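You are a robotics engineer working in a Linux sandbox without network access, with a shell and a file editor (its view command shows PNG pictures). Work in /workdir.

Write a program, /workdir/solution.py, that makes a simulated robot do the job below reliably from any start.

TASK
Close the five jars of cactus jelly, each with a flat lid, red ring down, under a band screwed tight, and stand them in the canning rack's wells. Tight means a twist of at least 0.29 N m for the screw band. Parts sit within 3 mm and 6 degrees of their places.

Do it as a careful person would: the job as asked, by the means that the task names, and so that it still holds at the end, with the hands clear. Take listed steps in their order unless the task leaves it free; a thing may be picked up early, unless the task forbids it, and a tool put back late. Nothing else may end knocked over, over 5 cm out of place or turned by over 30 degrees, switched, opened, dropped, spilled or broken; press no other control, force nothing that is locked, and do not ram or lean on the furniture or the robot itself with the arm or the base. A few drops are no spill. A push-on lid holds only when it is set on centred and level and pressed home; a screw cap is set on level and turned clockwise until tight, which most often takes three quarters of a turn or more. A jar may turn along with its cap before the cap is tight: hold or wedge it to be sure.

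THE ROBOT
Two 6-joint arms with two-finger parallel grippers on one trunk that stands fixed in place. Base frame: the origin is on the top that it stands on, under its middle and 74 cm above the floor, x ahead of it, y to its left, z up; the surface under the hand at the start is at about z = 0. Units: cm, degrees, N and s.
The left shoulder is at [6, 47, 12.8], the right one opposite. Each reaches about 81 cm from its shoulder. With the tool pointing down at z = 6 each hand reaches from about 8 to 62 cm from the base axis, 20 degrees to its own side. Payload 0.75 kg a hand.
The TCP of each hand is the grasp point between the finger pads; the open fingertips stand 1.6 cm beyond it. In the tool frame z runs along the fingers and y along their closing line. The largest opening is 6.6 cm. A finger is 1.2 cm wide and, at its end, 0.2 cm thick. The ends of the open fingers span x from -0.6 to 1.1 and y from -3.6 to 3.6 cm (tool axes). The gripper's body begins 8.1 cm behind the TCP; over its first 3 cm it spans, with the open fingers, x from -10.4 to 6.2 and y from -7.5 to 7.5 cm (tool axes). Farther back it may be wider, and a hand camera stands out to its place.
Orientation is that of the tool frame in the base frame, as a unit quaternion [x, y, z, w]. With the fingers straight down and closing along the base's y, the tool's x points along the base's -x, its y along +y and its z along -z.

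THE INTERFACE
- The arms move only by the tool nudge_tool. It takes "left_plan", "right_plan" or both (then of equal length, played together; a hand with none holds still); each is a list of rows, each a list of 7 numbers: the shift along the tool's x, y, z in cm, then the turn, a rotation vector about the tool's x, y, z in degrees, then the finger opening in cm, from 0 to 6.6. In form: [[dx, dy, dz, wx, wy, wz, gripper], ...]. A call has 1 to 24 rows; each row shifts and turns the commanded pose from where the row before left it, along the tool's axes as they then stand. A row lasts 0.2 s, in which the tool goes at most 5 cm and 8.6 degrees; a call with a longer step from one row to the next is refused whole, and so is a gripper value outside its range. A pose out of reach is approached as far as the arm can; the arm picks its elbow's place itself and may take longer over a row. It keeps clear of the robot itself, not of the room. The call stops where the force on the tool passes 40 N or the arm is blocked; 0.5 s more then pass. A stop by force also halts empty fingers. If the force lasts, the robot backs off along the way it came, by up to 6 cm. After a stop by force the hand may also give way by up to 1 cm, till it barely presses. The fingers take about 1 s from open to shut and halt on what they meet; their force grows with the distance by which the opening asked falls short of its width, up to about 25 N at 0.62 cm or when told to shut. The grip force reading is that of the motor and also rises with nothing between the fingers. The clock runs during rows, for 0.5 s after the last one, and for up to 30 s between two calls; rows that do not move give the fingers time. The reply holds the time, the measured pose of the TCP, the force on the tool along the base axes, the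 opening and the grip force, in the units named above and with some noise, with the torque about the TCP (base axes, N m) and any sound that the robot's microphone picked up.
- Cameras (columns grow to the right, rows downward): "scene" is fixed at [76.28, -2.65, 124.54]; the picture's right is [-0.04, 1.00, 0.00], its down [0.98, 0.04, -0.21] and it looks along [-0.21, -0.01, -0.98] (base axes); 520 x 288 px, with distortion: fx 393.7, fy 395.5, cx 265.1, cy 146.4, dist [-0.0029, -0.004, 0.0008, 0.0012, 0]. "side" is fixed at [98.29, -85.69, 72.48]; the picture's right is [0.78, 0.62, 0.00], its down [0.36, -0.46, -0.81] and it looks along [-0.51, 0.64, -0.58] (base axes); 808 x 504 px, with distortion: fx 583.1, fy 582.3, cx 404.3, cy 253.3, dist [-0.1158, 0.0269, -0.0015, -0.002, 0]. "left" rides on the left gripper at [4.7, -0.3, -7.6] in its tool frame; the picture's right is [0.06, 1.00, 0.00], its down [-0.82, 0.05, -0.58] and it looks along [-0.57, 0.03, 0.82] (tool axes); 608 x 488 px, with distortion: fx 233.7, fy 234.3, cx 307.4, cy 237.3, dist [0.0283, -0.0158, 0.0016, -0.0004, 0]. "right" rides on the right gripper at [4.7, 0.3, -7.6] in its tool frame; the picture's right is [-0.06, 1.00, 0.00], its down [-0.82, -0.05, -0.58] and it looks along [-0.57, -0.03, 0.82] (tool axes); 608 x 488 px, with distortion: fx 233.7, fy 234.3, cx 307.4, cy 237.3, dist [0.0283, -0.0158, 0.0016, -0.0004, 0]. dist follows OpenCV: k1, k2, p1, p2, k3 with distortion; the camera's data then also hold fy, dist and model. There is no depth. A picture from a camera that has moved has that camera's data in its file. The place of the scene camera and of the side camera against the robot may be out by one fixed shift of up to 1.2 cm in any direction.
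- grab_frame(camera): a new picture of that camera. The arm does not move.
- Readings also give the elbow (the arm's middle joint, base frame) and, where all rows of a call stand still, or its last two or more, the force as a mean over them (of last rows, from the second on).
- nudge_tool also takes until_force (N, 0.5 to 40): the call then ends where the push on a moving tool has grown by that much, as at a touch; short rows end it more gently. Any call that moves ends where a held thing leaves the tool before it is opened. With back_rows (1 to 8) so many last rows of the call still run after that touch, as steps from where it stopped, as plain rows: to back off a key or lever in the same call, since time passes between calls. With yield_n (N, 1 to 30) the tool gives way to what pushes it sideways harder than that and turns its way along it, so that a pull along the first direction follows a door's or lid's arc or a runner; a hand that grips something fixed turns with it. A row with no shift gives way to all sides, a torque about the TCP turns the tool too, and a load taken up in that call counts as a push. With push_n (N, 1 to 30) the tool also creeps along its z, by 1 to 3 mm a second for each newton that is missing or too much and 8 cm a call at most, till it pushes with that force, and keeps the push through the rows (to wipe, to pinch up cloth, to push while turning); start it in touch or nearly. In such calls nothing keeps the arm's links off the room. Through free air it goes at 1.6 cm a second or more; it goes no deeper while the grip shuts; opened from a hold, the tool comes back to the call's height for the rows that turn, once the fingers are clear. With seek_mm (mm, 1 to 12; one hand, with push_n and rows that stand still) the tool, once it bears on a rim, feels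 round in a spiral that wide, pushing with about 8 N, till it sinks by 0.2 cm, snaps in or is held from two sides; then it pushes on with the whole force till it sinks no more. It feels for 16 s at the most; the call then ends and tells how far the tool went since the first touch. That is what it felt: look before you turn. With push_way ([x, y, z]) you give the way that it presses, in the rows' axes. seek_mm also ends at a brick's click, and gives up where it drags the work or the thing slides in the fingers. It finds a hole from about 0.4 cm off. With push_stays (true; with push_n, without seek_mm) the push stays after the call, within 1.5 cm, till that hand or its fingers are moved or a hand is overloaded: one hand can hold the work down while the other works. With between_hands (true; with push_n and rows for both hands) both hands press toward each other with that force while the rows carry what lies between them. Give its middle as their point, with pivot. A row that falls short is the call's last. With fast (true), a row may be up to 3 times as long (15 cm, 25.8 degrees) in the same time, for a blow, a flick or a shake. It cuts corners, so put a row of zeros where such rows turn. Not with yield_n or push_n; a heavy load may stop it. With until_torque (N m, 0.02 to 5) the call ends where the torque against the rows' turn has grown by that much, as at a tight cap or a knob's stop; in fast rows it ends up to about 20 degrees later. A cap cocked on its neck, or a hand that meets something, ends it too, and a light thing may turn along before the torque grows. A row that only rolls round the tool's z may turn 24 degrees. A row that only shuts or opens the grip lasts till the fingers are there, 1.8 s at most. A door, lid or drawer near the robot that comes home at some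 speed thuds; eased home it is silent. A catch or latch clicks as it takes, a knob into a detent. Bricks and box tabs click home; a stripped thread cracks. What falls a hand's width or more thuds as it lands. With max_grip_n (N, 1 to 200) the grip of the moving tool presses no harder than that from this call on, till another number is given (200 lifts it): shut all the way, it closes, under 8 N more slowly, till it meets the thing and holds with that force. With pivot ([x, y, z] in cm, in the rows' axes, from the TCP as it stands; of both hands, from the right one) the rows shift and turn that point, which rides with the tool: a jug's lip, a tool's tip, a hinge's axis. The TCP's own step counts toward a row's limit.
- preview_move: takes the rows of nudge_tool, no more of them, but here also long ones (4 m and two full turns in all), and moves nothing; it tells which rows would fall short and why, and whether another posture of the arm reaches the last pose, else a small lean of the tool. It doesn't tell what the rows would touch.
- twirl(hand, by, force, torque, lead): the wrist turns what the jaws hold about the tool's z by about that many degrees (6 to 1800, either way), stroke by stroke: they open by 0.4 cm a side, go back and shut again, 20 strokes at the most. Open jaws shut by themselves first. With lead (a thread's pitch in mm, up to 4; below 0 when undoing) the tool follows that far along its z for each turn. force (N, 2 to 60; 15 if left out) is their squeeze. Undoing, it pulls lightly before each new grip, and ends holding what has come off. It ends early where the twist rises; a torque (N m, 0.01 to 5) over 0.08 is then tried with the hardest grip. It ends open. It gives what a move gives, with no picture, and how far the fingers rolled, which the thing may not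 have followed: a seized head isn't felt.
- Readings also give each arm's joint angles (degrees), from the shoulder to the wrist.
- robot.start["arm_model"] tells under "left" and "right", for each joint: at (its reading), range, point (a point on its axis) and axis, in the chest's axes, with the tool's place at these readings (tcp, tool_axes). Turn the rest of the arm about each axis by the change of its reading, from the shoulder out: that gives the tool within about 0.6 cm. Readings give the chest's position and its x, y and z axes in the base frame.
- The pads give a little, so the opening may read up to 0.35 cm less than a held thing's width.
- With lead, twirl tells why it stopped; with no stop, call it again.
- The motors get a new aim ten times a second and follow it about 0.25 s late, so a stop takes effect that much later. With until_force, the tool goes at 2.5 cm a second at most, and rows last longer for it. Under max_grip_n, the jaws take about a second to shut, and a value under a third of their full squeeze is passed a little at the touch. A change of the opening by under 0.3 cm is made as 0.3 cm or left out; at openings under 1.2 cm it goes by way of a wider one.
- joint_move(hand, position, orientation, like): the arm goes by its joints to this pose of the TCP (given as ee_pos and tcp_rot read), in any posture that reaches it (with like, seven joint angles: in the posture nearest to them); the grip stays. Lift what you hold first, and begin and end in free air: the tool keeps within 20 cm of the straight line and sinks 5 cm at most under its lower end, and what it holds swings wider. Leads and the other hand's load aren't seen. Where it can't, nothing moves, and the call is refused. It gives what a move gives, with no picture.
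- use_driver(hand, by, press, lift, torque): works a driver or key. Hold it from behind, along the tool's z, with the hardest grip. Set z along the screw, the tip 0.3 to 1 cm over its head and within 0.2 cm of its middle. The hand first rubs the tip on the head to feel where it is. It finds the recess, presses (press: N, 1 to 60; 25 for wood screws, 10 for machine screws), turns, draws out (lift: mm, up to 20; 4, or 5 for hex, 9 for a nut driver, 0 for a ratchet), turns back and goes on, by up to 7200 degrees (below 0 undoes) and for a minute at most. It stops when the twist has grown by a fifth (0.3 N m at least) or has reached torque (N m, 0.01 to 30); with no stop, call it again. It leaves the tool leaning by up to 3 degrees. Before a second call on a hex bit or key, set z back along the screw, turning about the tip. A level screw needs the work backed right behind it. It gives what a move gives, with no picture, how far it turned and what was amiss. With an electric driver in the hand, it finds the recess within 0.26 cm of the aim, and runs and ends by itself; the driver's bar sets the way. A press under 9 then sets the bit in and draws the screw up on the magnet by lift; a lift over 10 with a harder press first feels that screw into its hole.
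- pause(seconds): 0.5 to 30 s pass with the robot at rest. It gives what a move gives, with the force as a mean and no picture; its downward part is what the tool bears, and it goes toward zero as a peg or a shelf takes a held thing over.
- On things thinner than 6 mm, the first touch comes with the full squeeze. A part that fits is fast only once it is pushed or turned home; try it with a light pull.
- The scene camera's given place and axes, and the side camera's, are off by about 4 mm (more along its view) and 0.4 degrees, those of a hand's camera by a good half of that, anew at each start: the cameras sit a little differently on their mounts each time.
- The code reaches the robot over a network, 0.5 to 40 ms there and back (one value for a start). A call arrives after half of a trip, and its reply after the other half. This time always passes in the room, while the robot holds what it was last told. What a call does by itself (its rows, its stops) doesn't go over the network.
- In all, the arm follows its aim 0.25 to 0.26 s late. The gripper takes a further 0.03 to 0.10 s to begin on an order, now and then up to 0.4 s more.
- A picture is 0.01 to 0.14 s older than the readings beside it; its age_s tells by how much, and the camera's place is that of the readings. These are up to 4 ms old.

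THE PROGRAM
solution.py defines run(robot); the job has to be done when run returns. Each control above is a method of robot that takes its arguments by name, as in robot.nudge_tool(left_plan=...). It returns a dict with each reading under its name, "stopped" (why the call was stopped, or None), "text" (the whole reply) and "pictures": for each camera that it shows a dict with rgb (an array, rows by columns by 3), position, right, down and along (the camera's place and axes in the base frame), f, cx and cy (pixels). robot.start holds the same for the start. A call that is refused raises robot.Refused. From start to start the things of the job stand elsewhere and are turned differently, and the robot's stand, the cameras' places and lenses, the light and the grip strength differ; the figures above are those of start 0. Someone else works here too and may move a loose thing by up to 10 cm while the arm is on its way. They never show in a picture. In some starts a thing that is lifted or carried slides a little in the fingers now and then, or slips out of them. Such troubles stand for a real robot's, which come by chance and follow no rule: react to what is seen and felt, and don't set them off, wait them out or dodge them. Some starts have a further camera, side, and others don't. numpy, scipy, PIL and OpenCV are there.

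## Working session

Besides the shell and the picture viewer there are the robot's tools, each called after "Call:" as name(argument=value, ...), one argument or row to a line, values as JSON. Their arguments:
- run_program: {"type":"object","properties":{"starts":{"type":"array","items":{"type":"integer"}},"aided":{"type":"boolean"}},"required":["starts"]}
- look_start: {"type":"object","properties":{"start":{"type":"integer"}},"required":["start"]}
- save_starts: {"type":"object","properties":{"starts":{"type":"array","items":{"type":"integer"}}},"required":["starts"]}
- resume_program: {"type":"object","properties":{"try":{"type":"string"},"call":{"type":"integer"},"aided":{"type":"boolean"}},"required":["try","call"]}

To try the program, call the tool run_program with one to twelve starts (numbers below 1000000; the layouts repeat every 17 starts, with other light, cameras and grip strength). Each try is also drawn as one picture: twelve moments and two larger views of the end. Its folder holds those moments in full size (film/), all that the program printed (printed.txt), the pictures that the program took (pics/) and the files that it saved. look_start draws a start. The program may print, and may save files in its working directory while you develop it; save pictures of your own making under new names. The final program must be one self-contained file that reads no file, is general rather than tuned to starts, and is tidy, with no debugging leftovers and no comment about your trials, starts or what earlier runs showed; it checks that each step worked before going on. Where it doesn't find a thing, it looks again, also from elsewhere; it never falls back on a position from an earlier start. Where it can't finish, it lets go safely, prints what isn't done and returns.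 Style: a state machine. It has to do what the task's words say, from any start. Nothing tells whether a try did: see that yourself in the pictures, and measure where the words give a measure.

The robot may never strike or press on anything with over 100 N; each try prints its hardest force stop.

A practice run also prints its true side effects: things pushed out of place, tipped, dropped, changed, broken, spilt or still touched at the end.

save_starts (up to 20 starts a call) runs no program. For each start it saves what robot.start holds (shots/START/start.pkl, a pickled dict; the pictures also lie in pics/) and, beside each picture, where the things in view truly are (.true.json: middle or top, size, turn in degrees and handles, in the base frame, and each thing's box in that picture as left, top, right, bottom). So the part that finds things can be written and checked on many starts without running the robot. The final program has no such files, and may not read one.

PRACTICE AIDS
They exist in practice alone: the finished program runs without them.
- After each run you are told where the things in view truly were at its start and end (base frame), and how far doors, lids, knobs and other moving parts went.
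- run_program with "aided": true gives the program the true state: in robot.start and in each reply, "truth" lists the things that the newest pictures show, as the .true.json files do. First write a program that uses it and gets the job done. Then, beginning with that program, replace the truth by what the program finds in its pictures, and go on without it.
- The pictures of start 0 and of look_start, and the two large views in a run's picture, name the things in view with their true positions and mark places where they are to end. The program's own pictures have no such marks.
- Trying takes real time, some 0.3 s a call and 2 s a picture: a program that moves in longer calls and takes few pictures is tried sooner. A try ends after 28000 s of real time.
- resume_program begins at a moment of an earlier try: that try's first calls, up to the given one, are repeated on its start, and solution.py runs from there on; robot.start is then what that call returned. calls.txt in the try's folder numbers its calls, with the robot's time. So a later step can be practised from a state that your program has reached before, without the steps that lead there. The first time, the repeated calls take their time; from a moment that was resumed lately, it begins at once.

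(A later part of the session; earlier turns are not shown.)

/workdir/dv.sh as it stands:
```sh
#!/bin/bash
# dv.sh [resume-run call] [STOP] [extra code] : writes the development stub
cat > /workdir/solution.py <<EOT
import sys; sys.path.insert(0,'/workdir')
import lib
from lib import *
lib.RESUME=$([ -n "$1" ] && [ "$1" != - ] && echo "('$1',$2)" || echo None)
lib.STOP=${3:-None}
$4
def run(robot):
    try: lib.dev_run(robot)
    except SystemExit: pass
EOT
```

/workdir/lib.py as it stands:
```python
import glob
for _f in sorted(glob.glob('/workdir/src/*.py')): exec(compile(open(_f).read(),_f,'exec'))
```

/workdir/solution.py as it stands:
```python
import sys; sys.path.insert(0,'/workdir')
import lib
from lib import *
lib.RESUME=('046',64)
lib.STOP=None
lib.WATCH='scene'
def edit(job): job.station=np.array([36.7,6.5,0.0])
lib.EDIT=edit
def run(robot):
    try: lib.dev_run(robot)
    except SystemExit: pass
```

```bash
cd /workdir && cat src/d_find.py src/e_room.py
```

```text
# ---------------------------------------------------------------- finding the parts

USUAL_TOP = {"lid": 2.58, "band": 2.65, "jar": 10.6}


def kind_by_colour(shot, centre, normal=UP):
    red, _, grey = colour_shares(shot, centre, normal, [0.6, 1.4, 2.1])
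    _, gold_rim, grey_rim = colour_shares(shot, centre, normal, [3.0, 3.2, 3.4])
    if gold_rim > 0.35:
        return "band"
    if red > 0.15:
        return "jar"
    return "lid" if min(grey, grey_rim) > 0.5 else None


def parts_in(shot, kinds, height, rough=False):
    """The parts of these kinds that a picture shows with their tops near a height. Rough, while its tilt is unknown."""
    found = []
    for centre, score in zip(*round_things(shot, height, 36)):
        kind, distance = kind_by_colour(shot, centre), size(centre - shot.origin)
        if score > 0.45 and kind in kinds:
            part = locate(shot, kind, centre, UP, 1.0, 0.1 * distance if rough else 1.6, 8.0)
            if part.quality > 0.35 and part.shown > 0.4:
                found.append(part)
    return found


def on_plane(shot, point, height):
    """Where the line of sight through a point meets a level plane."""
    way = point - shot.origin
    return shot.origin + way * (height - shot.origin[2]) / way[2]


def adjust(arm, shots, kinds):
    """Calibrates an arm by pictures of the parts as they lie."""
    places = {}
    for rough in (True, False):
        arm.model.sightings = []
        for shot in shots:
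            arm.place(shot)
            for part in parts_in(shot, kinds, USUAL_TOP[kinds[0]], rough):
                at = on_plane(shot, part.centre, USUAL_TOP[part.kind])
                near = [key for key in places if key[0] == part.kind and apart(places[key], at) < 4.5]
                if part.shown > 0.6 and size(at - shot.origin) < (33 if rough else 38):
                    arm.note(shot, near[0] if near else (part.kind, at.tobytes()), USUAL_TOP[part.kind], part)
            if rough and arm.model.sightings:
                places = arm.model.calibrate()
    if len(arm.model.sightings) < 6:
        raise Trouble(f"the {arm.hand} camera sees too few parts to be calibrated")
    arm.model.calibrate()


# ---------------------------------------------------------------- the fixtures

CARD_SIZE, CARD_LEAN = (30.4, 42.0), 28.0
MAT_SIZE, MAT_TOP = (32.8, 40.2), 1.0
BOARD_SIZE = (33.0, 27.6)
RACK_RADIUS, RACK_FLOOR = 12.3, 0.8
WELLS, WELL_CIRCLE, WELL_HEIGHT = 5, 8.33, 3.65


class Spot:
    """Where a fixture stands and how it is turned."""

    def __init__(self, x, y, yaw=0.0, quality=0.0):
        self.origin, self.yaw, self.axes, self.quality = np.array([x, y, 0.0]), yaw, turn(UP, yaw), quality

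    def world(self, points):
        return np.asarray(points, float) @ self.axes.T + self.origin

    def local(self, points):
        return (np.asarray(points, float) - self.origin) @ self.axes

    def inside(self, point, extent):
        """How far a point lies inside the fixture's edge."""
        return float(np.min(np.array(extent) / 2 - np.abs(self.local(point)[:2])))


def frame_outline(length, width):
    """Points round a rectangle and the outward way at each."""
    run = np.linspace(-0.46, 0.46, 16)[:, None]
    sides = [(sign * a * depth / 2 + run * b * breadth, sign * a + 0 * run)
             for a, b, depth, breadth in ((EX, EY, length, width), (EY, EX, width, length)) for sign in (1, -1)]
    return np.vstack([side[0] for side in sides]), np.vstack([side[1] for side in sides])


def outline(name):
    if name == "rack":
        return RACK_RADIUS * spokes(UP, 48) + RACK_FLOOR * UP, spokes(UP, 48)
    if name == "card":
        points, outward = frame_outline(*CARD_SIZE)
        lean, low = turn(EY, 90 - CARD_LEAN), points[:, 0] > -0.15 * CARD_SIZE[0]
        return (points[low] - CARD_SIZE[0] / 2 * EX) @ lean.T, outward[low] @ lean.T
    points, outward = frame_outline(*(MAT_SIZE if name == "mat" else BOARD_SIZE))
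    return points + MAT_TOP * UP, outward


def fit_outline(shot, name, middle, spans):
    """Finds a pale fixture on the wooden top, by the step in colour round it; spans are x, y and turn."""
    points, outward = outline(name)
    r, g, b = np.moveaxis(cv2.GaussianBlur(shot.image, (0, 0), 0.8), 2, 0)
    warmth = np.where((r + g + b > 130) & (shot.clear > 0), (r - b + 2 * (r - g)) / (r + g + b + 30), np.nan)
    best, spans = np.array(middle, float), np.array(spans, float)
    for step in (1.2, 0.4, 0.15):
        steps = np.array([step, step, 2.5 * step])
        xs, ys, yaws = (at + gap * np.arange(-(span // gap), span // gap + 1) for at, span, gap in zip(best, spans, steps))
        places, found = np.array(list(itertools.product(xs, ys, [0.0])))[:, None], []
        for yaw in yaws:
            inner, outer = (shot.pick(warmth, shot.project(places + (points + side * (0.3 + step / 2) * outward) @ turn(UP, yaw).T))
                            for side in (-1, 1))
            score = np.mean(np.tanh(np.nan_to_num(outer - inner) / 0.05), 1)
            found.append((score.max(), *places[score.argmax(), 0, :2], yaw))
        quality, *best = max(found)
        spans = np.minimum(spans, 1.5 * steps)
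    return Spot(*best, quality)


def wells_of(rack):
    return [rack.world(WELL_CIRCLE * heading(72.0 * k) + WELL_HEIGHT * UP) for k in range(WELLS)]


def find_rack(shot, guess, span):
    """The rack's place by its plate, and its turn by its rings; of the five like turns, the nearest to the guess."""
    x, y = fit_outline(shot, "rack", (*guess.origin[:2], 0.0), (span, span, 0.0)).origin[:2]
    shifts = np.array(list(itertools.product(range(-6, 7, 2), repeat=2)))

    def rings_show(rack):
        drawn = [edge_pixels(shot, edge, well, UP, 40)[1:3] for well in wells_of(rack) for edge in EDGES["well"]]
        pixels, outward = np.concatenate(drawn, axis=1)
        strength = np.maximum(shot.edge_strength(pixels[:, None] + shifts, outward, GREY, 0, 1.4), 0)
        return np.sum(shot.shows(pixels[:, None] + shifts) * strength / (strength + 4), 0).max()

    return max((Spot(x, y, guess.yaw + yaw) for yaw in np.arange(-36, 36, 1.5)), key=rings_show)


def wells_in(shot, rack, numbers=range(WELLS)):
    """The rings that a picture shows well, by their numbers."""
    seen = {k: locate(shot, "well", wells_of(rack)[k], UP, 0.8, 0.5, 1.0) for k in numbers}
    return {k: well for k, well in seen.items() if well.quality > 0.38 and well.shown > 0.5}


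def rack_through(centres, weights, guess):
    """The rack whose wells lie nearest to these centres; a single well leaves its turn as guessed."""
    numbers = list(centres)
    given = np.array([centres[k][:2] for k in numbers])

    def misfit(x):
        gaps = (np.array(wells_of(Spot(*x)))[numbers, :2] - given) * np.array(weights)[:, None]
        return np.r_[gaps.ravel(), 0.02 * (x[2] - guess.yaw)]

    return Spot(*least_squares(misfit, [*guess.origin[:2], guess.yaw], loss="soft_l1", f_scale=0.06).x)


class Room:
    """The fixtures and the loose parts as they were last seen."""

    def __init__(self, scene):
        self.parts = []
        self.fit(scene)

    def fit(self, scene):
        self.card = fit_outline(scene, "card", (28, -5, 0), (14, 16, 24))
        self.mat = fit_outline(scene, "mat", (52, 28, 0), (14, 14, 15))
        self.board = fit_outline(scene, "board", (52, -40, 0), (14, 14, 15))
        self.rack = fit_outline(scene, "rack", (50, -5, 0), (20, 20, 0))

    def floor(self, point):
        """The height of the surface under a point."""
        if max(self.mat.inside(point, MAT_SIZE), self.board.inside(point, BOARD_SIZE)) > 0:
            return MAT_TOP
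        return RACK_FLOOR if apart(point, self.rack.origin) < RACK_RADIUS else 0.0

    def shift(self, by):
        self.card, self.mat, self.board, self.rack = (
            Spot(*(spot.origin + by)[:2], spot.yaw) for spot in (self.card, self.mat, self.board, self.rack))

    def card_distance(self, points):
        half = np.array([*CARD_SIZE, 1.0]) / 2
        return beyond(np.abs(self.card.local(points) @ turn(EY, 90 - CARD_LEAN) + half * [1, 0, 1]) - half).min()

    def distance(self, points, spare=()):
        """The least distance of these points from the card, the rack and the parts, but for the spared ones."""
        gaps = [self.card_distance(points)]
        gaps += [part.distance(points).min() for part in self.parts if part not in spare]
        if self.rack not in spare:
            gaps.append(Part("rack", at_height(self.rack.origin, BULK["rack"][1])).distance(points).min())
        return float(min(gaps))

    def hide_card(self, shot):
        """Its drawings of bands and jars are not to be taken for parts."""
        points = self.card.world(box((-CARD_SIZE[0], 0), np.array([-0.5, 0.5]) * CARD_SIZE[1], (0, 0)) @ turn(EY, 90 - CARD_LEAN).T)
        ahead = points[unit(points - shot.origin) @ shot.axes[2] > 0.45]
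        if len(ahead) > 2:
            shot.hide(ahead, 2)

    def of_kind(self, *kinds):
        return [part for part in self.parts if part.kind in kinds]

    def forget(self, *parts):
        self.parts = [part for part in self.parts if part not in parts]

    def learn(self, part):
        """Takes note of a part, in place of whatever was known to be there."""
        self.forget(*[known for known in self.parts if apart(known.centre + known.foot, part.centre + part.foot) < 2 * 3.5])
        self.parts.append(part)
        return part
```

```bash
cd /workdir && sed -n 1,310p src/f_job.py
```

```text
# ---------------------------------------------------------------- the job

JAR_HEIGHT, CLOSED_HEIGHT = BULK["jar"][1], BULK["closed jar"][1]
JAR_WEIGHT = 4.0
NECK_GRIP = 1.4  # below the mouth
BODY_GRIP, BODY_CHORD = 6.4, 0.78  # above the foot, and short of the axis
HANGING_LEAN, ENTRY_LEAN = 17.0, 10.0  # a closed jar's lean in the fingers, and as it enters its ring
BODY_PITCHES, YAWS = (46.0, 55.0), (0, 10, -10, 20, -20, 30, -30)
PRESS_POINT, PRESS_OPENING = np.array([0.2, 0.0, TIP_Z]), 6.25
# Views for calibration: ahead, aside, distance, pitch, roll and yaw.
VIEWS = [(-6, -6, 28, 0, 0, 0), (-4, 6, 26, 0, 60, 0), (0, 0, 24, 5, 130, 0), (0, -3, 24, 10, 60, 0), (8, 0, 26, 30, 0, 0),
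         (0, -3, 24, 15, -60, 0), (-2, 2, 24, 5, -130, 0), (-3, -2, 22, 22, -55, 35), (-2, -3, 22, 28, 0, -30)]


class Grip:
    """Where a point of the tool goes, counted from the top of a part, and how the tool is turned.

    Its stops are the places that it passes there: how far ahead, and how far up."""

    def __init__(self, point, offset, r, stops=((0.0, 0.0), (-3.0, 3.0))):
        self.point, self.offset, self.r = point, offset, r
        self.ahead = unit(cross(r[:, 1], UP))
        self.stops = [offset + ahead * self.ahead + up * UP for ahead, up in stops]


def lid_grips(yaw):
    """A lid is wider than the hand opens, so the fingers' corners take it just short of its middle."""
    for off, pitch in itertools.product((0, 20, -20, 40, -40), (20, 28, 36, 43)):
        yield Grip(CORNER, -(0.74 - 0.006 * (pitch - 20)) * heading(yaw + off) - 0.42 * UP, attitude(yaw + off, pitch))


def band_grips(yaw, normal):
    """A band is pinched by its wall."""
    for off, pitch, side in itertools.product((0, 25, -25, 50, -50), (15, 3, 27), (1, -1)):
        r = swing(UP, normal) @ attitude(yaw + off, pitch)
        yield Grip(PAD, -side * 3.25 * r[:, 1] - (0.55 - 0.5 * np.sin(pitch * RADIAN)) * normal, r)


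def neck_grips(yaw, pitch):
    return [Grip(PAD, -NECK_GRIP * UP, attitude(yaw + off, pitch)) for off in YAWS]


def body_grips(yaw, pitch, in_rack=False):
    """A closed jar is wider than the hand opens, too. It is tipped as it is taken, so it is set down more flatly."""
    stops = ((-2.0, 0.0), (0.0, 0.0), (1.2, 3.0)) if in_rack else ((-2.0, 0.0), (2.4, 1.0))
    return [Grip(CORNER, (BODY_GRIP - CLOSED_HEIGHT) * UP - BODY_CHORD * heading(yaw + off),
                 attitude(yaw + off, pitch + in_rack * (HANGING_LEAN - ENTRY_LEAN)), stops) for off in YAWS]


def crowding(gap):
    """The cost of having no more room than this."""
    return np.exp(-1.5 * np.maximum(gap, -5.0))


def levelled(r, held):
    """The tool's axes, turned so that what it holds is level."""
    return swing(r @ held.normal, UP) @ r


def seen_well(part):
    return part.quality > 0.4 and part.shown > 0.3


class Job:
    """The states of the job. Each does one step, checks it, and gives the state that comes next."""

    def __init__(self, robot):
        self.link, self.room = Link(robot), Room(Shot(robot.start["pictures"]["scene"]))
        self.left, self.right = (Arm(self.link, hand, self.room) for hand in ("left", "right"))
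        self.station = None  # the spot of the mat where the jars are closed
        self.work, self.tight = None, False  # the jar that stands there
        self.stowed = {}  # the closed jars, by their wells

    def run(self, state):
        while state:
            checkpoint(self, state)  # DEV
            try:
                state = state()
            except Trouble as trouble:
                state = self.recover(trouble)

    # ------------------------------------------------------------ looking

    def make_way_for(self, arm):
        """One arm works at a time; the other waits on its own side."""
        (self.left if arm is self.right else self.right).park()
        return arm

    def scene(self):
        return Shot(self.link.call("grab_frame", camera="scene")["pictures"]["scene"])

    def domain(self, arm):
        """The fixture that an arm takes its parts from, and their kinds."""
        return (self.room.mat, ("lid", "band")) if arm is self.left else (self.room.board, ("jar",))

    def notice(self, arm, shot):
        """Takes note of the loose parts that a picture shows near by."""
        kinds = self.domain(arm)[1]
        self.room.hide_card(shot)
        found = parts_in(shot, kinds, USUAL_TOP[kinds[0]])
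        taken = [jar for jar in (self.work, *self.stowed.values()) if jar]
        return [self.room.learn(part) for part in found if size(part.centre - shot.origin) < 40 and part.shown > 0.55
                and all(apart(part.centre, jar.centre) > 6 for jar in taken)]

    def loose(self, kind):
        return [part for part in self.room.of_kind(kind) if part is not self.work]

    def search(self, arm, kind, count):
        """Looks over an arm's side of the top, from place after place, till enough parts of a kind are known."""
        fixture, kinds = self.domain(arm)
        for ahead, aside in ((0, 0), (8, -9), (8, 9), (-10, 9), (-10, -9), (0, -22), (0, 22)):
            if len(self.loose(kind)) >= count:
                return
            self.notice(arm, arm.view(fixture.world([ahead, aside, USUAL_TOP[kinds[0]]]), 22, 15))

    def calibrate(self, arm):
        """Learns the errors of an arm's readings. Gives the rack and the parts as that arm sees them."""
        room, (fixture, kinds) = self.room, self.domain(arm)
        axes = turn(UP, arm.facing(fixture.origin))
        middle = at_height(arm.shoulder, USUAL_TOP[kinds[0]]) + min(apart(arm.shoulder, fixture.origin), 45) * axes[:, 0]
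        shots = [arm.view(middle + axes @ [ahead, aside, 0], *pose, study_fingers=True) for ahead, aside, *pose in VIEWS]
        for shot in shots:
            room.hide_card(shot)
        adjust(arm, shots, kinds)
        rack = room.rack
        for distance, pitch in ((24, 25), (20, 46)):
            shot = arm.view(at_height(rack.origin, WELL_HEIGHT), distance, pitch)
            rack = find_rack(shot, rack, 4.0)
            for k, well in wells_in(shot, rack).items():
                arm.note(shot, ("well", k), WELL_HEIGHT, well)
        places = arm.model.calibrate()
        wells = {key[1]: at for key, at in places.items() if key[0] == "well"}
        if len(wells) < 3:
            raise Trouble("the rack's wells are not seen")
        log("calibrated", arm.hand, len(arm.model.sightings), arm.model.error, arm.model.fitness, len(wells), rack.yaw)  # DEV
        arm.park()
        return rack_through(wells, np.ones(len(wells)), rack), [Part(key[0], at) for key, at in places.items() if key[0] in kinds]

    def join_frames(self, seen):
        """Each arm tells how far off the rack is, though not quite which way; together they tell where it is."""
        def misfit(x):
            return [apart(x, arm.shoulder) - apart(rack.origin, arm.shoulder) for arm, (rack, _) in seen.items()]

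        origin = at_height(least_squares(misfit, self.room.rack.origin[:2]).x, 0.0)
        log("scene shift", origin - self.room.rack.origin, origin)  # DEV
        self.room.shift(origin - self.room.rack.origin)
        for arm, (rack, parts) in seen.items():
            error = arm.facing(origin) - arm.facing(rack.origin)
            arm.model.error[0] += error * arm.model.axes[0, 2]
            for part in parts:
                self.room.learn(part.moved(arm.shoulder - turn(UP, error) @ arm.shoulder, turn(UP, error)))
            self.room.rack = Spot(*origin[:2], rack.yaw + error)
            log("  ", arm.hand, "%.2f %.2f" % (error, self.room.rack.yaw))  # DEV

    def examine(self, arm, shot, part):
        """Finds a part again in a picture from close by. Where it is gone, notes what is seen instead."""
        found = locate(shot, part.kind, part.centre, part.normal, 2.5, 1.5, 8.0)
        self.room.forget(part)
        tell(self, "examine", found)  # DEV
        if seen_well(found) and kind_by_colour(shot, found.centre, found.normal) in (part.kind, None):
            return self.room.learn(found)
        self.notice(arm, shot)
        raise Trouble(f"the {part.kind} is not where it was")

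    def check_hold(self, arm):
        """Measures how a part sits in the fingers; gives the picture, with the part masked."""
        shot, guess = arm.look(), arm.carried
        found = locate(shot, guess.kind, guess.centre, guess.normal, 1.2, 0.8, 10.0)
        log("hold", found.kind, "q %.2f %.2f" % (found.quality, found.shown), "moved", found.centre - guess.centre, "%.1f" % angle_between(found.normal, guess.normal), "w", arm.width, arm.read("finger_force"), "ahead/up", ((found.centre - shot.tool[0] - shot.tool[1] @ CORNER) @ np.array([cross(shot.tool[1][:, 1], UP), UP]).T))  # DEV
        tell(self, "hold", found)  # DEV
        if not seen_well(found):
            raise Trouble(f"the {guess.kind} does not sit in the fingers as it should")
        p, r = shot.tool
        arm.held = found.moved(-r.T @ p, r.T)
        shot.hide(found.outline(), 4)
        return shot

    # ------------------------------------------------------------ planning

    def room_for(self, arm, part, grip, spare=()):
        """How much room an arm has in a grip, and on the last bit of the way to it."""
        return min(arm.room_at(arm.posture(grip.point, part.centre + stop, grip.r), (part, *spare)) for stop in grip.stops)

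    def best_grip(self, arm, parts, grips, spare=(), enough=0.75 * BERTH):
        """The first of these parts and its grips that has enough room, or else the one with the most."""
        tried = []
        for part in parts:
            for grip in grips(part):
                tried.append((self.room_for(arm, part, grip, spare), part, grip))
                if tried[-1][0] > enough:
                    return part, grip
        gap, part, grip = max(tried, key=lambda option: option[0], default=(-1, None, None))
        log("  ! little room", arm.hand, "%.2f" % gap)  # DEV
        if gap < 0:
            raise Trouble(f"the {arm.hand} hand has no room to take the next part" if tried else "a part is missing")
        return part, grip

    def jar_in(self, well):
        return Part("closed jar", at_height(wells_of(self.room.rack)[well], RACK_FLOOR + CLOSED_HEIGHT))

    def waiting_jars(self):
        """The open jars in the order in which they are taken: those that crowd the rack go first."""
        return sorted(self.loose("jar"), key=lambda jar: apart(jar.centre, self.room.rack.origin))

    def gaps_round(self, jar):
        """By arm and pitch, the room in each grip on a closed jar: to the card, each well's jar and each waiting jar."""
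        others, tables = [*map(self.jar_in, range(WELLS)), *self.waiting_jars()], {}
        for arm, pitch in itertools.product((self.left, self.right), BODY_PITCHES):
            table = [np.full(1 + len(others), -np.inf)]
            for grip in body_grips(arm.facing(jar.centre), pitch, apart(jar.centre, self.room.rack.origin) < RACK_RADIUS):
                postures = [arm.posture(grip.point, jar.centre + stop, grip.r) for stop in grip.stops]
                if all(q is not None for q in postures):
                    points = np.vstack([arm.bulk(q) for q in postures])
                    gaps = [self.room.card_distance(points), *(other.distance(points).min() + 0.4 for other in others)]
                    table.append(np.minimum(gaps, 0.12 * (min(q[2] for q in postures) - 22)))
            tables[arm, pitch] = np.array(table)
        return tables

    def best_order(self, spot, at_wells):
        """The least crowded way to fill the free wells from a spot: its cost, and the first well, arm and pitch."""
        at_spot, options = self.gaps_round(Part("closed jar", spot + CLOSED_HEIGHT * UP)), []
        waiting = 1 + WELLS + np.arange(len(self.waiting_jars()))[0 if self.work else 1:]

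        @cache
        def cheapest(well, filled):
            standing = [0, *(1 + k for k in (*self.stowed, *filled)), *waiting[len(filled):]]
            costs = {way: sum(crowding(tables[way][:, standing].min(1).max()) for tables in (at_spot, at_wells[well])) for way in at_spot}
            way = min(costs, key=costs.get)
            return costs[way], well, *way

        for order in itertools.permutations(set(range(WELLS)) - set(self.stowed)):
            steps = [cheapest(well, frozenset(order[:n])) for n, well in enumerate(order)]
            options.append((sum(step[0] for step in steps), *steps[0][1:]))
        return min(options, key=lambda option: option[0])

    def gaps_in_rack(self):
        return {well: self.gaps_round(self.jar_in(well)) for well in range(WELLS) if well not in self.stowed}

    def station_cost(self, spot, at_wells):
        if self.left.posture(PAD, spot + 17 * UP, attitude(self.left.facing(spot))) is None:
            return np.inf
        lids = sorted(apart(lid.centre, spot) for lid in self.loose("lid")) + [np.inf] * 2
        return self.best_order(spot, at_wells)[0] + crowding(2 * (lids[0] - 6.5)) + crowding(lids[1] - 10.5) + 0.1 * len(self.bands_near(spot))

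    def bands_near(self, spot):
        return [band for band in self.loose("band") if apart(band.centre, spot) < 8.5]

    def free_spot(self, arm, fixture, extent, away_from):
        """The spot of a fixture with the most room round it."""
        spots = fixture.world(box(*np.outer(np.array(extent) / 2 - 4.6, [-1, 1]), (MAT_TOP, MAT_TOP)))
        others = [part.centre for part in self.room.parts] + away_from
        return max(spots, key=lambda spot: min(11.0, *(apart(spot, at) for at in others)) - 0.03 * abs(apart(spot, arm.shoulder) - 42))

    # ------------------------------------------------------------ getting ready

    def survey(self):
        for arm in (self.right, self.left):
            arm.park()
        self.room.fit(self.scene())
        self.join_frames({arm: self.calibrate(arm) for arm in (self.left, self.right)})
        for arm in (self.left, self.right):
            for kind in self.domain(arm)[1]:
                self.search(arm, kind, WELLS)
            arm.park()
        return self.choose_station

    def choose_station(self):
        """The jars are closed near the corner of the mat that both hands reach; the mat keeps them from turning."""
        corner = np.array([3.8, 3.8, 0.0]) - np.array([*MAT_SIZE, 0.0]) / 2
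        spots = [self.room.mat.world(corner + [x, y, MAT_TOP]) for x in (0, 1.5, 3.5, 6) for y in (0, 2)]
        self.station = min(spots, key=partial(self.station_cost, at_wells=self.gaps_in_rack()))
        log("station", self.station, len(self.room.parts))  # DEV
        return self.next_jar

    def next_jar(self):
        if len(self.stowed) == WELLS:
            return self.finish
        for band in self.bands_near(self.station):
            return partial(self.take_band, band, self.put_band_aside)
        crowded = any(apart(lid.centre, self.station) < 14 for lid in self.loose("lid"))
        return self.take_lid if crowded and not self.left.held else self.take_jar

    def put_band_aside(self):
        arm = self.left
        spot = self.free_spot(arm, self.room.mat, MAT_SIZE, [self.station, self.station + 2 * EY])
        top, r = spot + BULK["band"][1] * UP, self.carrying_attitude(arm, spot)
        arm.travel(arm.held.centre, top + 3 * UP, r)
        arm.put(arm.held.centre, top + 0.1 * UP, step=0.7)
        arm.let_go(2.2)
        arm.shift(4 * UP)
        self.room.learn(Part("band", top))
        return self.next_jar

    # ------------------------------------------------------------ the open jar

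    def room_at_station(self, pitch):
        jar = Part("jar", self.station + JAR_HEIGHT * UP)
        return max(self.room_for(self.right, jar, grip) for grip in neck_grips(self.right.facing(jar.centre), pitch))

    def take_jar(self):
        arm = self.make_way_for(self.right)
        self.search(arm, "jar", 1)
        pitches = sorted((40, 45, 35, 50, 55, 60), key=lambda pitch: -min(self.room_at_station(pitch), BERTH))[:3]
        jar, grip = self.best_grip(arm, self.waiting_jars(), lambda jar: (
            grip for pitch in pitches for grip in neck_grips(arm.facing(jar.centre), pitch)))
        jar = self.examine(arm, arm.view(jar.centre, 16, 22), jar)
        at = jar.centre + grip.offset
        arm.travel(PAD, at - 3 * grip.ahead + 3 * UP, grip.r)
```

```bash
cd /workdir && sed -n 310,603p src/f_job.py; cat src/z_dev.py; cat t16.py; cat ld.py
```

```text
        arm.travel(PAD, at - 3 * grip.ahead + 3 * UP, grip.r)
        arm.put(PAD, at - 2 * grip.ahead, step=1.0, exact=0.06)
        arm.look()  # DEV
        arm.put(PAD, at, step=0.5)
        if not 6.1 < arm.fingers(5.6) < 6.56:
            raise Trouble("the fingers have missed the jar's neck")
        self.room.forget(jar)
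        arm.hold(Part("jar", jar.centre))
        arm.load = JAR_WEIGHT
        arm.shift(3 * UP, step=1.0)
        arm.look()  # DEV
        return self.bring_jar

    def carrying_attitude(self, arm, place):
        """The tool's axes for setting down what it holds: level, and from the side that has room."""
        r = levelled(arm.pose[1], arm.held)
        yaw = arm.facing(place) - bearing(cross(r[:, 1], UP))
        top = place + BULK[arm.held.kind][1] * UP
        held, arm.held = arm.held, None
        gaps = {off: arm.room_at(arm.posture(held.centre, top, turn(UP, yaw + off) @ r), [self.work]) for off in (*YAWS, 40, -40)}
        arm.held = held
        return turn(UP, yaw + max(gaps, key=lambda off: min(gaps[off], BERTH))) @ r

    def bring_jar(self):
        arm = self.right
        top, r = self.station + JAR_HEIGHT * UP, self.carrying_attitude(arm, self.station)
        ahead = cross(r[:, 1], UP)
        arm.travel(arm.held.centre, top + 3 * UP, r)
        arm.look()  # DEV
        arm.put(arm.held.centre, top + 0.6 * UP, step=0.8, exact=0.15)
        arm.put(arm.held.centre, top - 0.25 * UP, step=0.25, learn=False)
        arm.load = 0.0
        arm.shift(0.1 * UP, learn=False)
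        arm.let_go()
        arm.shift(-2.5 * ahead, step=0.6, learn=False)
        arm.shift(3 * (UP - ahead))
        self.work, self.tight = self.room.learn(Part("jar", top)), False
        return self.inspect_station

    # ------------------------------------------------------------ closing it

    def inspect_station(self):
        """Sees how far the jar at the station has got, and whether the last part sits right."""
        arm, jar = self.make_way_for(self.left), self.work
        if not arm.held:
            arm.fingers(OPEN)
        shot = arm.view(jar.centre, 14, 20)
        if arm.held:
            shot.hide(arm.carried.outline(), 4)
        tops = parts_in(shot, ("jar", "lid", "band"), jar.centre[2] + 0.4)
        tops = [top for top in tops if apart(top.centre, jar.centre) < 12 and abs(top.centre[2] - jar.centre[2]) < 2.5]
        if not tops:
            raise Trouble("the jar is not seen at the station")
        top = min(tops, key=lambda top: apart(top.centre, jar.centre))
        off, rise = apart(top.centre, jar.centre), top.centre[2] - jar.centre[2]
        log("station shows", top.kind, "off %.2f rise %.2f lean %.1f" % (off, rise, top.lean))  # DEV
        tell(self, "top", top)  # DEV
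        if top.kind == "jar":
            jar.centre = top.centre
            return self.set_lid if arm.held else self.take_lid
        if top.kind == "lid":
            return self.take_band if off < 0.3 and top.lean < 4 else partial(self.take_lid, top)
        if top.lean > 6 or off > 0.8:
            return partial(self.take_band, top)
        jar.centre = at_height(top.centre, jar.centre[2])
        return self.take_closed_jar if self.tight and rise < 0.75 else partial(self.tighten, top)

    def choose(self, kind, part, grips):
        """The given part, or else the loose one nearest to the station, and a grip on it."""
        self.make_way_for(self.left).fingers(OPEN)
        if part is None:
            self.search(self.left, kind, 1)
        parts = [part] if part else sorted(self.loose(kind), key=lambda part: apart(part.centre, self.station))
        on_jar = [self.work] if part and self.work and apart(part.centre, self.work.centre) < 4 else []
        return *self.best_grip(self.left, parts, grips, on_jar), on_jar

    def take_lid(self, lid=None):
        arm = self.left
        lid, grip, spare = self.choose("lid", lid, lambda lid: lid_grips(arm.facing(lid.centre)))
        arm.travel(CORNER, lid.centre - 1.5 * grip.ahead + 3.4 * UP, grip.r)
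        lid = self.examine(arm, arm.look(), lid)
        arm.put(CORNER, lid.centre + grip.offset - 1.2 * grip.ahead, step=1.2, exact=0.07)
        lid = self.examine(arm, arm.look(), lid)
        arm.put(CORNER, lid.centre + grip.offset, step=0.4, exact=0.1)
        if not 6.0 < arm.fingers(5.7, 6.0) < 6.7:
            raise Trouble("the fingers have missed the lid")
        self.room.forget(lid)
        arm.hold(lid)
        arm.shift(3 * UP, step=1.0)
        self.check_hold(arm)
        return self.set_lid if self.work else self.take_jar

    def over_jar(self, kind, height):
        """Brings the held part's top to a height over the jar, which shows a top of this kind; gives that top."""
        arm, top = self.left, self.work.centre
        r = self.carrying_attitude(arm, top)
        arm.travel(arm.held.centre, top + (height + 3.0) * UP + 1.5 * cross(r[:, 1], UP), r, exact=0.2)
        found = locate(self.check_hold(arm), kind, top, UP, 1.0, 0.4, 2.0)
        log("under it", found.centre - top, "q %.2f %.2f" % (found.quality, found.shown))  # DEV
        if not seen_well(found):
            raise Trouble("the jar is not where it was")
        top = at_height(found.centre, top[2])
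        arm.put(arm.held.centre, top + (height + 1.0) * UP, levelled(arm.aim[1], arm.held), step=1.0, exact=0.06)
        arm.put(arm.held.centre, top + height * UP, step=0.35, exact=0.06)

    def set_lid(self):
        arm = self.left
        self.over_jar("jar", (arm.held.centre - CORNER) @ arm.held.normal + 0.17)
        arm.let_go()
        arm.shift(-1.2 * cross(arm.aim[1][:, 1], UP) + 0.2 * UP, step=0.4, learn=False)
        arm.shift(3 * UP)
        return self.inspect_station

    def take_band(self, band=None, then=None):
        arm = self.left
        band, grip, spare = self.choose("band", band, lambda band: band_grips(arm.facing(band.centre), band.normal))
        arm.travel(CORNER, band.centre + 4.5 * UP + grip.ahead, grip.r)
        band = self.examine(arm, arm.look(), band)
        arm.opening = 2.6
        band, grip = self.best_grip(arm, [band], lambda band: band_grips(arm.facing(band.centre), band.normal), spare)
        arm.travel(PAD, band.centre + grip.offset + 2 * band.normal, grip.r, (band, *spare), exact=0.12)
        arm.put(PAD, band.centre + grip.offset, step=0.6, exact=0.08)
        if not 0.4 < arm.fingers(0.0) < 1.3:
            raise Trouble("the fingers have missed the band's wall")
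        self.room.forget(band)
        arm.hold(band)
        arm.shift(3 * UP, step=1.0)
        self.check_hold(arm)
        return then or self.set_band

    def set_band(self):
        arm = self.left
        self.over_jar("lid", 1.2)
        arm.let_go(2.0)
        arm.shift(3 * UP, step=1.0)
        self.tight = False
        return self.inspect_station

    def tighten(self, band):
        """One stroke of the wrist, with the fingertips pressed on the band's flange."""
        self.tight = Stroke(self.left, band, self.work).run()
        return self.inspect_station

    # ------------------------------------------------------------ standing it in the rack

    def take_closed_jar(self):
        cost, well, arm, pitch = self.best_order(self.work.foot, self.gaps_in_rack())
        log("plan", "%.2f" % cost, well, arm.hand, pitch)  # DEV
        self.make_way_for(arm)
        self.check_rack(arm, well)
        band = locate(arm.view(self.work.centre, 17, 40), "band", self.work.centre + (CLOSED_HEIGHT - JAR_HEIGHT) * UP, UP, 2.5, 0.8, 2.0)
        tell(self, "closed", band)  # DEV
        if not seen_well(band):
            raise Trouble("the closed jar is not where it was")
        jar, grip = self.best_grip(arm, [Part("closed jar", band.centre)], lambda jar: body_grips(
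            arm.facing(jar.centre), pitch), (self.work, self.room.rack), BERTH)
        at, aside = jar.centre + grip.offset, grip.r[:, 1]
        arm.travel(CORNER, at - 3.5 * grip.ahead + 2 * UP, grip.r, [self.work])
        arm.put(CORNER, at - 1.5 * grip.ahead, step=1.0, exact=0.08)
        seen = locate(arm.look(), "closed jar", jar.centre, UP, 0.8, 0.5, 2.0); log("side", seen.centre - jar.centre, seen.normal, seen.quality, seen.shown)  # DEV
        arm.put(CORNER, at, step=0.3)
        edge, tip = jar.foot + BULK["jar"][0] * grip.ahead, turn(aside, HANGING_LEAN)
        arm.put(CORNER, edge + turn(aside, HANGING_LEAN + 3) @ (at - edge), step=0.25, learn=False)
        if not 6.4 < arm.fingers(5.7) < 6.6:
            log("w", arm.width)  # DEV
            raise Trouble("the fingers have missed the closed jar")
        self.room.forget(self.work)
        arm.hold(jar.moved(edge - tip @ edge, tip))
        arm.load = JAR_WEIGHT
        arm.shift(0.8 * UP, step=0.4)
        self.check_hold(arm)
        self.work = None
        return partial(self.stow, arm, well, pitch)

    def check_rack(self, arm, well):
        """Measures the rack from where the hand will come to this well."""
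        room = self.room
        shot = arm.view(wells_of(room.rack)[well], 19, 35)
        for jar in self.stowed.values():
            shot.hide(jar.outline(), 3)
        wells = wells_in(shot, room.rack, [k for k in range(WELLS) if k not in self.stowed])
        if well not in wells:
            raise Trouble("the well is not seen")
        before = wells_of(room.rack)[well]  # DEV
        room.rack = rack_through({k: ring.centre for k, ring in wells.items()},
                                 [ring.quality * (2 if k == well else 1) for k, ring in wells.items()], room.rack)
        log("well", well, wells_of(room.rack)[well], "moved", wells_of(room.rack)[well] - before, "own", wells[well].centre - wells_of(room.rack)[well], {k: round(w.quality, 2) for k, w in wells.items()})  # DEV

    def stow(self, arm, well, pitch):
        """The jar goes into its ring leaning as it hangs, and is righted as it sinks."""
        ring = wells_of(self.room.rack)[well]
        held, arm.held = arm.held, None
        grip = self.best_grip(arm, [self.jar_in(well)], lambda jar: body_grips(arm.facing(ring), pitch, True), [self.room.rack])[1]
        arm.held, ahead, aside = held, grip.ahead, grip.r[:, 1]

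        def pose(depth, lean):
            """Below the entry lean the hand turns no further: the ring swivels the jar between the fingers."""
            axis, r = turn(aside, max(lean, ENTRY_LEAN)) @ UP, grip.r
            r = swing(r @ arm.held.normal, axis) @ r
            return CORNER, ring + turn(aside, min(lean - ENTRY_LEAN, 0)) @ (r @ (CORNER - arm.held.foot) - depth * axis), r

        arm.travel(*pose(-4.0, HANGING_LEAN - 2))
        self.check_hold(arm)
        arm.put(*pose(-1.3, ENTRY_LEAN), step=0.7, spin_step=1.5, exact=0.07)
        self.check_hold(arm); tell(self, "over", arm.carried, True); log("foot", arm.carried.foot - ring)  # DEV
        arm.put(*pose(1.2, ENTRY_LEAN), step=0.4, learn=False)
        tell(self, "in", arm.carried, True); log("F", arm.read("contact_force"))  # DEV
        arm.put(*pose(2.2, ENTRY_LEAN / 2), step=0.3, learn=False)
        arm.load = 0.0
        arm.put(*pose(2.8, 1.0), step=0.3, learn=False)
        tell(self, "down", arm.carried, True); log("F", arm.read("contact_force"))  # DEV
        arm.let_go()
        arm.shift(-1.0 * ahead - 0.3 * UP, step=0.3, learn=False)
        arm.shift(-2.0 * ahead + 1.0 * UP, step=0.7)
        self.stowed[well] = self.room.learn(self.jar_in(well))
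        return partial(self.inspect_well, arm, well)

    def inspect_well(self, arm, well):
        jar = self.stowed[well]
        band = locate(arm.view(jar.centre, 15, 30), "band", jar.centre, UP, 2.0, 1.5, 8.0)
        log("in well", well, band.centre - jar.centre, "lean %.1f q %.2f" % (band.lean, band.quality))  # DEV
        tell(self, "stowed", band)  # DEV
        return self.next_jar

    # ------------------------------------------------------------ the end, and troubles

    def finish(self):
        for arm in (self.right, self.left):
            arm.park()
        return None

    def recover(self, trouble):
        print("Trouble:", trouble)
        return None


class Stroke:
    """Turns a band by friction: the open fingertips press on its flange while the wrist rolls."""

    FIRST, LAST = -162.0, 160.0

    def __init__(self, arm, band, jar):
        self.arm, self.centre, self.yaw, self.jar = arm, band.centre, arm.facing(band.centre), jar
        self.roll, self.force, self.shift, self.tilt = self.FIRST, 0.0, np.zeros(3), np.zeros(3)

    def command(self, roll, force):
        arm, r = self.arm, to_matrix(self.tilt) @ attitude(self.yaw, 0.0, roll)
        near = arm.q + np.eye(6)[5] * (self.roll - roll) * np.sign(arm.model.axes[5, 2])
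        q = arm.model.solve(self.centre + self.shift - r @ PRESS_POINT, r, near, PRESS_POINT)[0]
        return q + arm.lead(q, np.array([0, 1, 1, 0, 0, 0]) * min(force / 4, 1), force)

    def step(self, by, force):
        """Rolls on, then trims the pose by what is felt. Gives the twist against the roll."""
        arm, count = self.arm, max(2, int(abs(by) / 8) + 1)
        commands = [self.command(self.roll + by * k / count, self.force + (force - self.force) * k / count) for k in range(1, count + 1)]
        arm.send(commands + commands[-1:] * 3)
        self.roll, self.force = self.roll + by, force
        (p, r), torque = arm.pose, arm.read("ft_torque")
        self.miss = p + r @ PRESS_POINT - self.centre
        self.tilt += 0.3 * r[:, 0] * (torque @ r[:, 0])
        self.shift = np.r_[self.shift[:2] - 0.3 * self.miss[:2], self.miss[2]]
        log("  roll %4d %2d" % (self.roll, force), "e", self.miss, "F", arm.read("contact_force"), "T", torque @ r, angles(self))  # DEV
        return -float(torque @ r[:, 2])

    def run(self):
        """Tells whether the band is tight."""
        arm = self.arm
        arm.travel(PRESS_POINT, self.centre + 4 * UP, attitude(self.yaw, 0.0, self.FIRST - 6))
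        arm.put(PRESS_POINT, self.centre + 3 * UP, attitude(self.yaw, 0.0, self.FIRST), spin_step=3.0, exact=0.15)
        idle = -float(arm.read("ft_torque") @ arm.pose[1][:, 2])
        band = locate(arm.look(), "band", self.centre, UP, 1.0, 0.5, 3.0)
        log("idle", idle, "band", band.centre - self.centre, band.quality)  # DEV
        if not seen_well(band):
            raise Trouble("the band is not where it was")
        self.centre = band.centre
        arm.fingers(PRESS_OPENING)
        arm.put(PRESS_POINT, self.centre + 0.6 * UP, step=0.8, exact=0.05)
        arm.put(PRESS_POINT, self.centre, step=0.2, learn=False)
        self.step(0, 8)
        self.step(0, 18)
        twists = []
        while self.roll < self.LAST and size(self.miss[:2]) < 0.6 and len(twists) < 9:
            twist = self.step(min(10 if twists else 30, self.LAST - self.roll), 28 if twists else 18) - idle
            if twists or twist > 0.14:
                twists.append(twist)
        self.step(0, 0)
        arm.put(PRESS_POINT, self.centre + 3 * UP, attitude(self.yaw, 0.0, self.roll), step=1.0)
        log("twists", np.array(twists))  # DEV
        return len(twists) >= 7 and np.median(twists[-5:]) > 0.26


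def run(robot):
    job = Job(robot)
    job.run(job.survey)
import pickle, time, glob as _glob  # DEV
np.set_printoptions(precision=2, suppress=True, linewidth=200)  # DEV
RESUME, STOP, T0, LINK, SHOTS = None, None, time.time(), [None], []  # DEV
NAMES = {"lid": "flat lid", "band": "screw band", "jar": "jelly jar", "closed jar": "screw band"}  # DEV
def log(*a): print(LINK[0].count if LINK[0] else 0, *a)  # DEV
def keep(arm, shot):  # DEV
    SHOTS.append((arm.link.count, arm.hand, shot.origin, shot.axes, shot.tool, shot.q, arm.width, shot.focal, shot.middle, shot.dist, arm.held and (arm.held.kind, arm.held.centre, arm.held.normal)))  # DEV
    pickle.dump(SHOTS, open("shots.pkl", "wb"))  # DEV
def nearest_true(link, name, at):  # DEV
    return min([t for t in link.truth or [] if t["name"] == name], key=lambda t: size(np.array(t["centre"]) - at), default=None)  # DEV
def tell(job, tag, part, fresh=False):  # DEV
    text = ""  # DEV
    if fresh and job.link.truth: job.scene()  # DEV
    mid = part.centre - part.normal * {"lid": 0.18, "band": 0.83, "jar": 4.8, "closed jar": 0.83}[part.kind]  # DEV
    t = nearest_true(job.link, NAMES[part.kind], mid)  # DEV
    if t: text = "| true %s d %s tilt %s" % (t["centre"], mid - t["centre"], t["tilt"])  # DEV
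    log(tag, part.kind, part.centre, "lean %.1f q %.2f %.2f" % (part.lean, part.quality, part.shown), text)  # DEV
def angles(stroke):  # DEV
    link = stroke.arm.link  # DEV
    if not link.truth or not WATCH: return ""  # DEV
    link.call("grab_frame", camera="side" if "side" in WATCH else "scene")  # DEV
    j, b = nearest_true(link, "jelly jar", stroke.centre), nearest_true(link, "screw band", stroke.centre)  # DEV
    return "jar %s %s band %s %s" % (j["centre"], j["yaw"], b["centre"], b["yaw"])  # DEV
WATCH = ""  # DEV
def checkpoint(job, state):  # DEV
    LINK[0] = job.link  # DEV
    name = getattr(state, "func", state).__name__  # DEV
    log("==", name, "t %.0f real %.0f" % (job.link.reading["t"], time.time() - T0))  # DEV
    robot, reading = job.link.robot, job.link.reading  # DEV
    job.link.robot, job.link.reading = None, {k: v for k, v in reading.items() if k != "pictures"}  # DEV
    known = [a.known for a in (job.left, job.right)]  # DEV
    job.left.known = job.right.known = (None, None)  # DEV
    pickle.dump((job, state), open("state_%d.pkl" % job.link.count, "wb"))  # DEV
    job.link.robot, job.link.reading = robot, reading  # DEV
    if STOP and STOP(job, name): raise SystemExit  # DEV
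def dev_run(robot):  # DEV
    if not RESUME: return run(robot)  # DEV
    job, state = pickle.load(open(_glob.glob("/workdir/runs/%s*/state_%d.pkl" % RESUME)[0], "rb"))  # DEV
    job.link.robot, job.link.truth = robot, robot.start.get("truth")  # DEV
    if EDIT: state = EDIT(job) or state  # DEV
    job.run(state)  # DEV
EDIT = None  # DEV
def trace(job, arm, kind):  # DEV
    inner = arm.play  # DEV
    def play(rows, **options):  # DEV
        inner(rows, **options)  # DEV
        F, (p, r) = arm.read("contact_force"), arm.pose  # DEV
        job.link.call("grab_frame", camera=arm.hand)  # DEV
        t = nearest_true(job.link, NAMES[kind], p)  # DEV
        log("   ~ corner", p + r @ CORNER, "F", F, "w", arm.width, arm.read("finger_force"), "rows", len(rows), t and (t["centre"], t["tilt"]))  # DEV
    arm.play = play  # DEV
from lib import *
from exp import truth0,NAME
import sys
F=pickle.load(open('w/fix.pkl','rb'))
class Rob: pass
def make(s):
    r=Rob(); r.start=pickle.load(open(f'/workdir/shots/{s}/start.pkl','rb')); j=Job(r)
    for k,v in F[s].items(): setattr(j.room,k,Spot(*v))
    T=truth0(s); rk=[t for t in T if 'rack' in t['name']][0]; j.room.rack=Spot(*rk['centre'][:2],180+((rk['yaw']+45)%90-45))
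    for t in T:
        k=NAME.get(t['name'])
        if k and t['tilt']<45: j.room.learn(Part(k,at_height(t['centre'],USUAL_TOP[k])))
    return j
if __name__=='__main__':
  for s in map(int,sys.argv[1:] or range(17)):
    j=make(s); t=time.time(); L,R=j.left,j.right
    import lib; lib.log=lambda *a:None; L.park=R.park=lambda:None
    j.choose_station(); st=j.station
    out='%d station %s in %.1f dL %.0f dR %.0f %.1fs'%(s,st[:2].round(1),j.room.mat.inside(st,MAT_SIZE),apart(st,L.shoulder),apart(st,R.shoulder),time.time()-t)
    for b in j.bands_near(st):
            j.room.forget(b); sp=j.free_spot(L,j.room.mat,MAT_SIZE,[st,st+2*EY]); out+=' aside %.1f'%min(apart(sp,p.centre) for p in j.room.parts); j.room.learn(Part('band',at_height(sp,2.65)))
    print(out); out='   '
    for n in range(5):
        pitches = sorted((40, 45, 35, 50, 55, 60), key=lambda pitch: -min(j.room_at_station(pitch), BERTH))[:3]
        def d(arm,p,g,spare=()): return '%.0f/%.0f:%.1f'%(angle_between(g.r[:,2],-UP),wrap(bearing(g.ahead)-arm.facing(p.centre)),j.room_for(arm,p,g,spare))
        if not any(apart(l.centre,st)<14 for l in j.loose('lid')): j.work=j.room.learn(Part('jar',st+9.6*UP))
        p,g,_=j.choose('lid',None,lambda l:lid_grips(L.facing(l.centre))); j.room.forget(p,j.work); j.work=None
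        if j.waiting_jars():
            jar,g=j.best_grip(R,j.waiting_jars(),lambda jar:(g for p in pitches for g in neck_grips(R.facing(jar.centre),p))); out+=' J'+'%.1f'%j.room_at_station(angle_between(g.r[:,2],-UP)); j.room.forget(jar)
        j.work=j.room.learn(Part('jar',st+9.6*UP))
        p,g,_=j.choose('band',None,lambda l:band_grips(L.facing(l.centre),UP)); j.room.forget(p)
        c,k,A,pitch=j.best_order(st,j.gaps_in_rack()); sp=(j.work,j.room.rack)
        out+=' %s'%A.hand[0].upper()+d(A,*j.best_grip(A,[Part('closed jar',st+10*UP)],lambda jar:body_grips(A.facing(jar.centre),pitch),sp,BERTH),sp)
        out+=' W'+d(A,*j.best_grip(A,[j.jar_in(k)],lambda jar:body_grips(A.facing(jar.centre),pitch,True),sp),sp)[3:]+'@%.0f |'%apart(j.jar_in(k).centre,A.shoulder)
        j.room.forget(j.work); j.work=None; j.stowed[k]=j.room.learn(j.jar_in(k))
    print(out)
from lib import *
import glob,json,os
def folder(run): return sorted(glob.glob('/workdir/runs/%s*'%run))[-1]
def job_of(run,call=None):
    d=folder(run); calls=sorted(int(f.split('_')[-1][:-4]) for f in glob.glob(d+'/state_*.pkl'))
    return pickle.load(open(d+'/state_%d.pkl'%(calls[-1] if call is None else call),'rb'))[0]
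def shots_of(run,job=None):
    """count -> shot"""
    d=folder(run); out={}
    pics=[f for f in sorted(glob.glob(d+'/pics/*.png'),key=lambda f:int(os.path.basename(f).split('_')[0])) if not os.path.basename(f).startswith('000_')]
    grabs=[int(l.split()[0]) for l in open(d+'/calls.txt') if 'grab_frame' in l][-len(pics):]
    by=dict(zip(grabs,pics))
    for count,hand,origin,axes,tool,q,width,focal,middle,dist,held in pickle.load(open(d+'/shots.pkl','rb')):
        if count not in by: continue
        f=by[count]; assert hand in f,(f,hand)
        sh=Shot(dict(rgb=cv2.imread(f)[...,::-1],position=origin,right=axes[0],down=axes[1],along=axes[2],f=focal[0],fy=focal[1],cx=middle[0],cy=middle[1],dist=dist))
        sh.tool,sh.q,sh.hand,sh.width,sh.file=tool,q,hand,width,f; sh.held=held and Part(*held)
        sh.hide_fingers(*tool,width)
        if job: getattr(job,hand).place(sh)
        out[count]=sh
    return out
def canvas(sh,zoom=1): return cv2.resize(np.ascontiguousarray(sh.image[...,::-1]).astype(np.uint8),None,fx=zoom,fy=zoom,interpolation=cv2.INTER_CUBIC)
def dots(im,sh,pts,zoom=1,col=(0,255,0)):
    for p in (sh.project(pts)+.5)*zoom-.5:
        if np.abs(p).max()<5000: cv2.circle(im,(int(p[0]*16),int(p[1]*16)),20,col,-1,8,4)
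def sheet(ims,cols,name='w/a.png'):
    H=max(i.shape[0] for i in ims);W=max(i.shape[1] for i in ims)
    out=np.zeros((H*((len(ims)+cols-1)//cols),W*cols,3),np.uint8)
    for k,i in enumerate(ims): out[k//cols*H:k//cols*H+i.shape[0],k%cols*W:k%cols*W+i.shape[1]]=i
    cv2.imwrite('/workdir/'+name,out)
```

```bash
cd /workdir && ./dv.sh && cat solution.py
```

```text
import sys; sys.path.insert(0,'/workdir')
import lib
from lib import *
lib.RESUME=None
lib.STOP=None

def run(robot):
    try: lib.dev_run(robot)
    except SystemExit: pass
```

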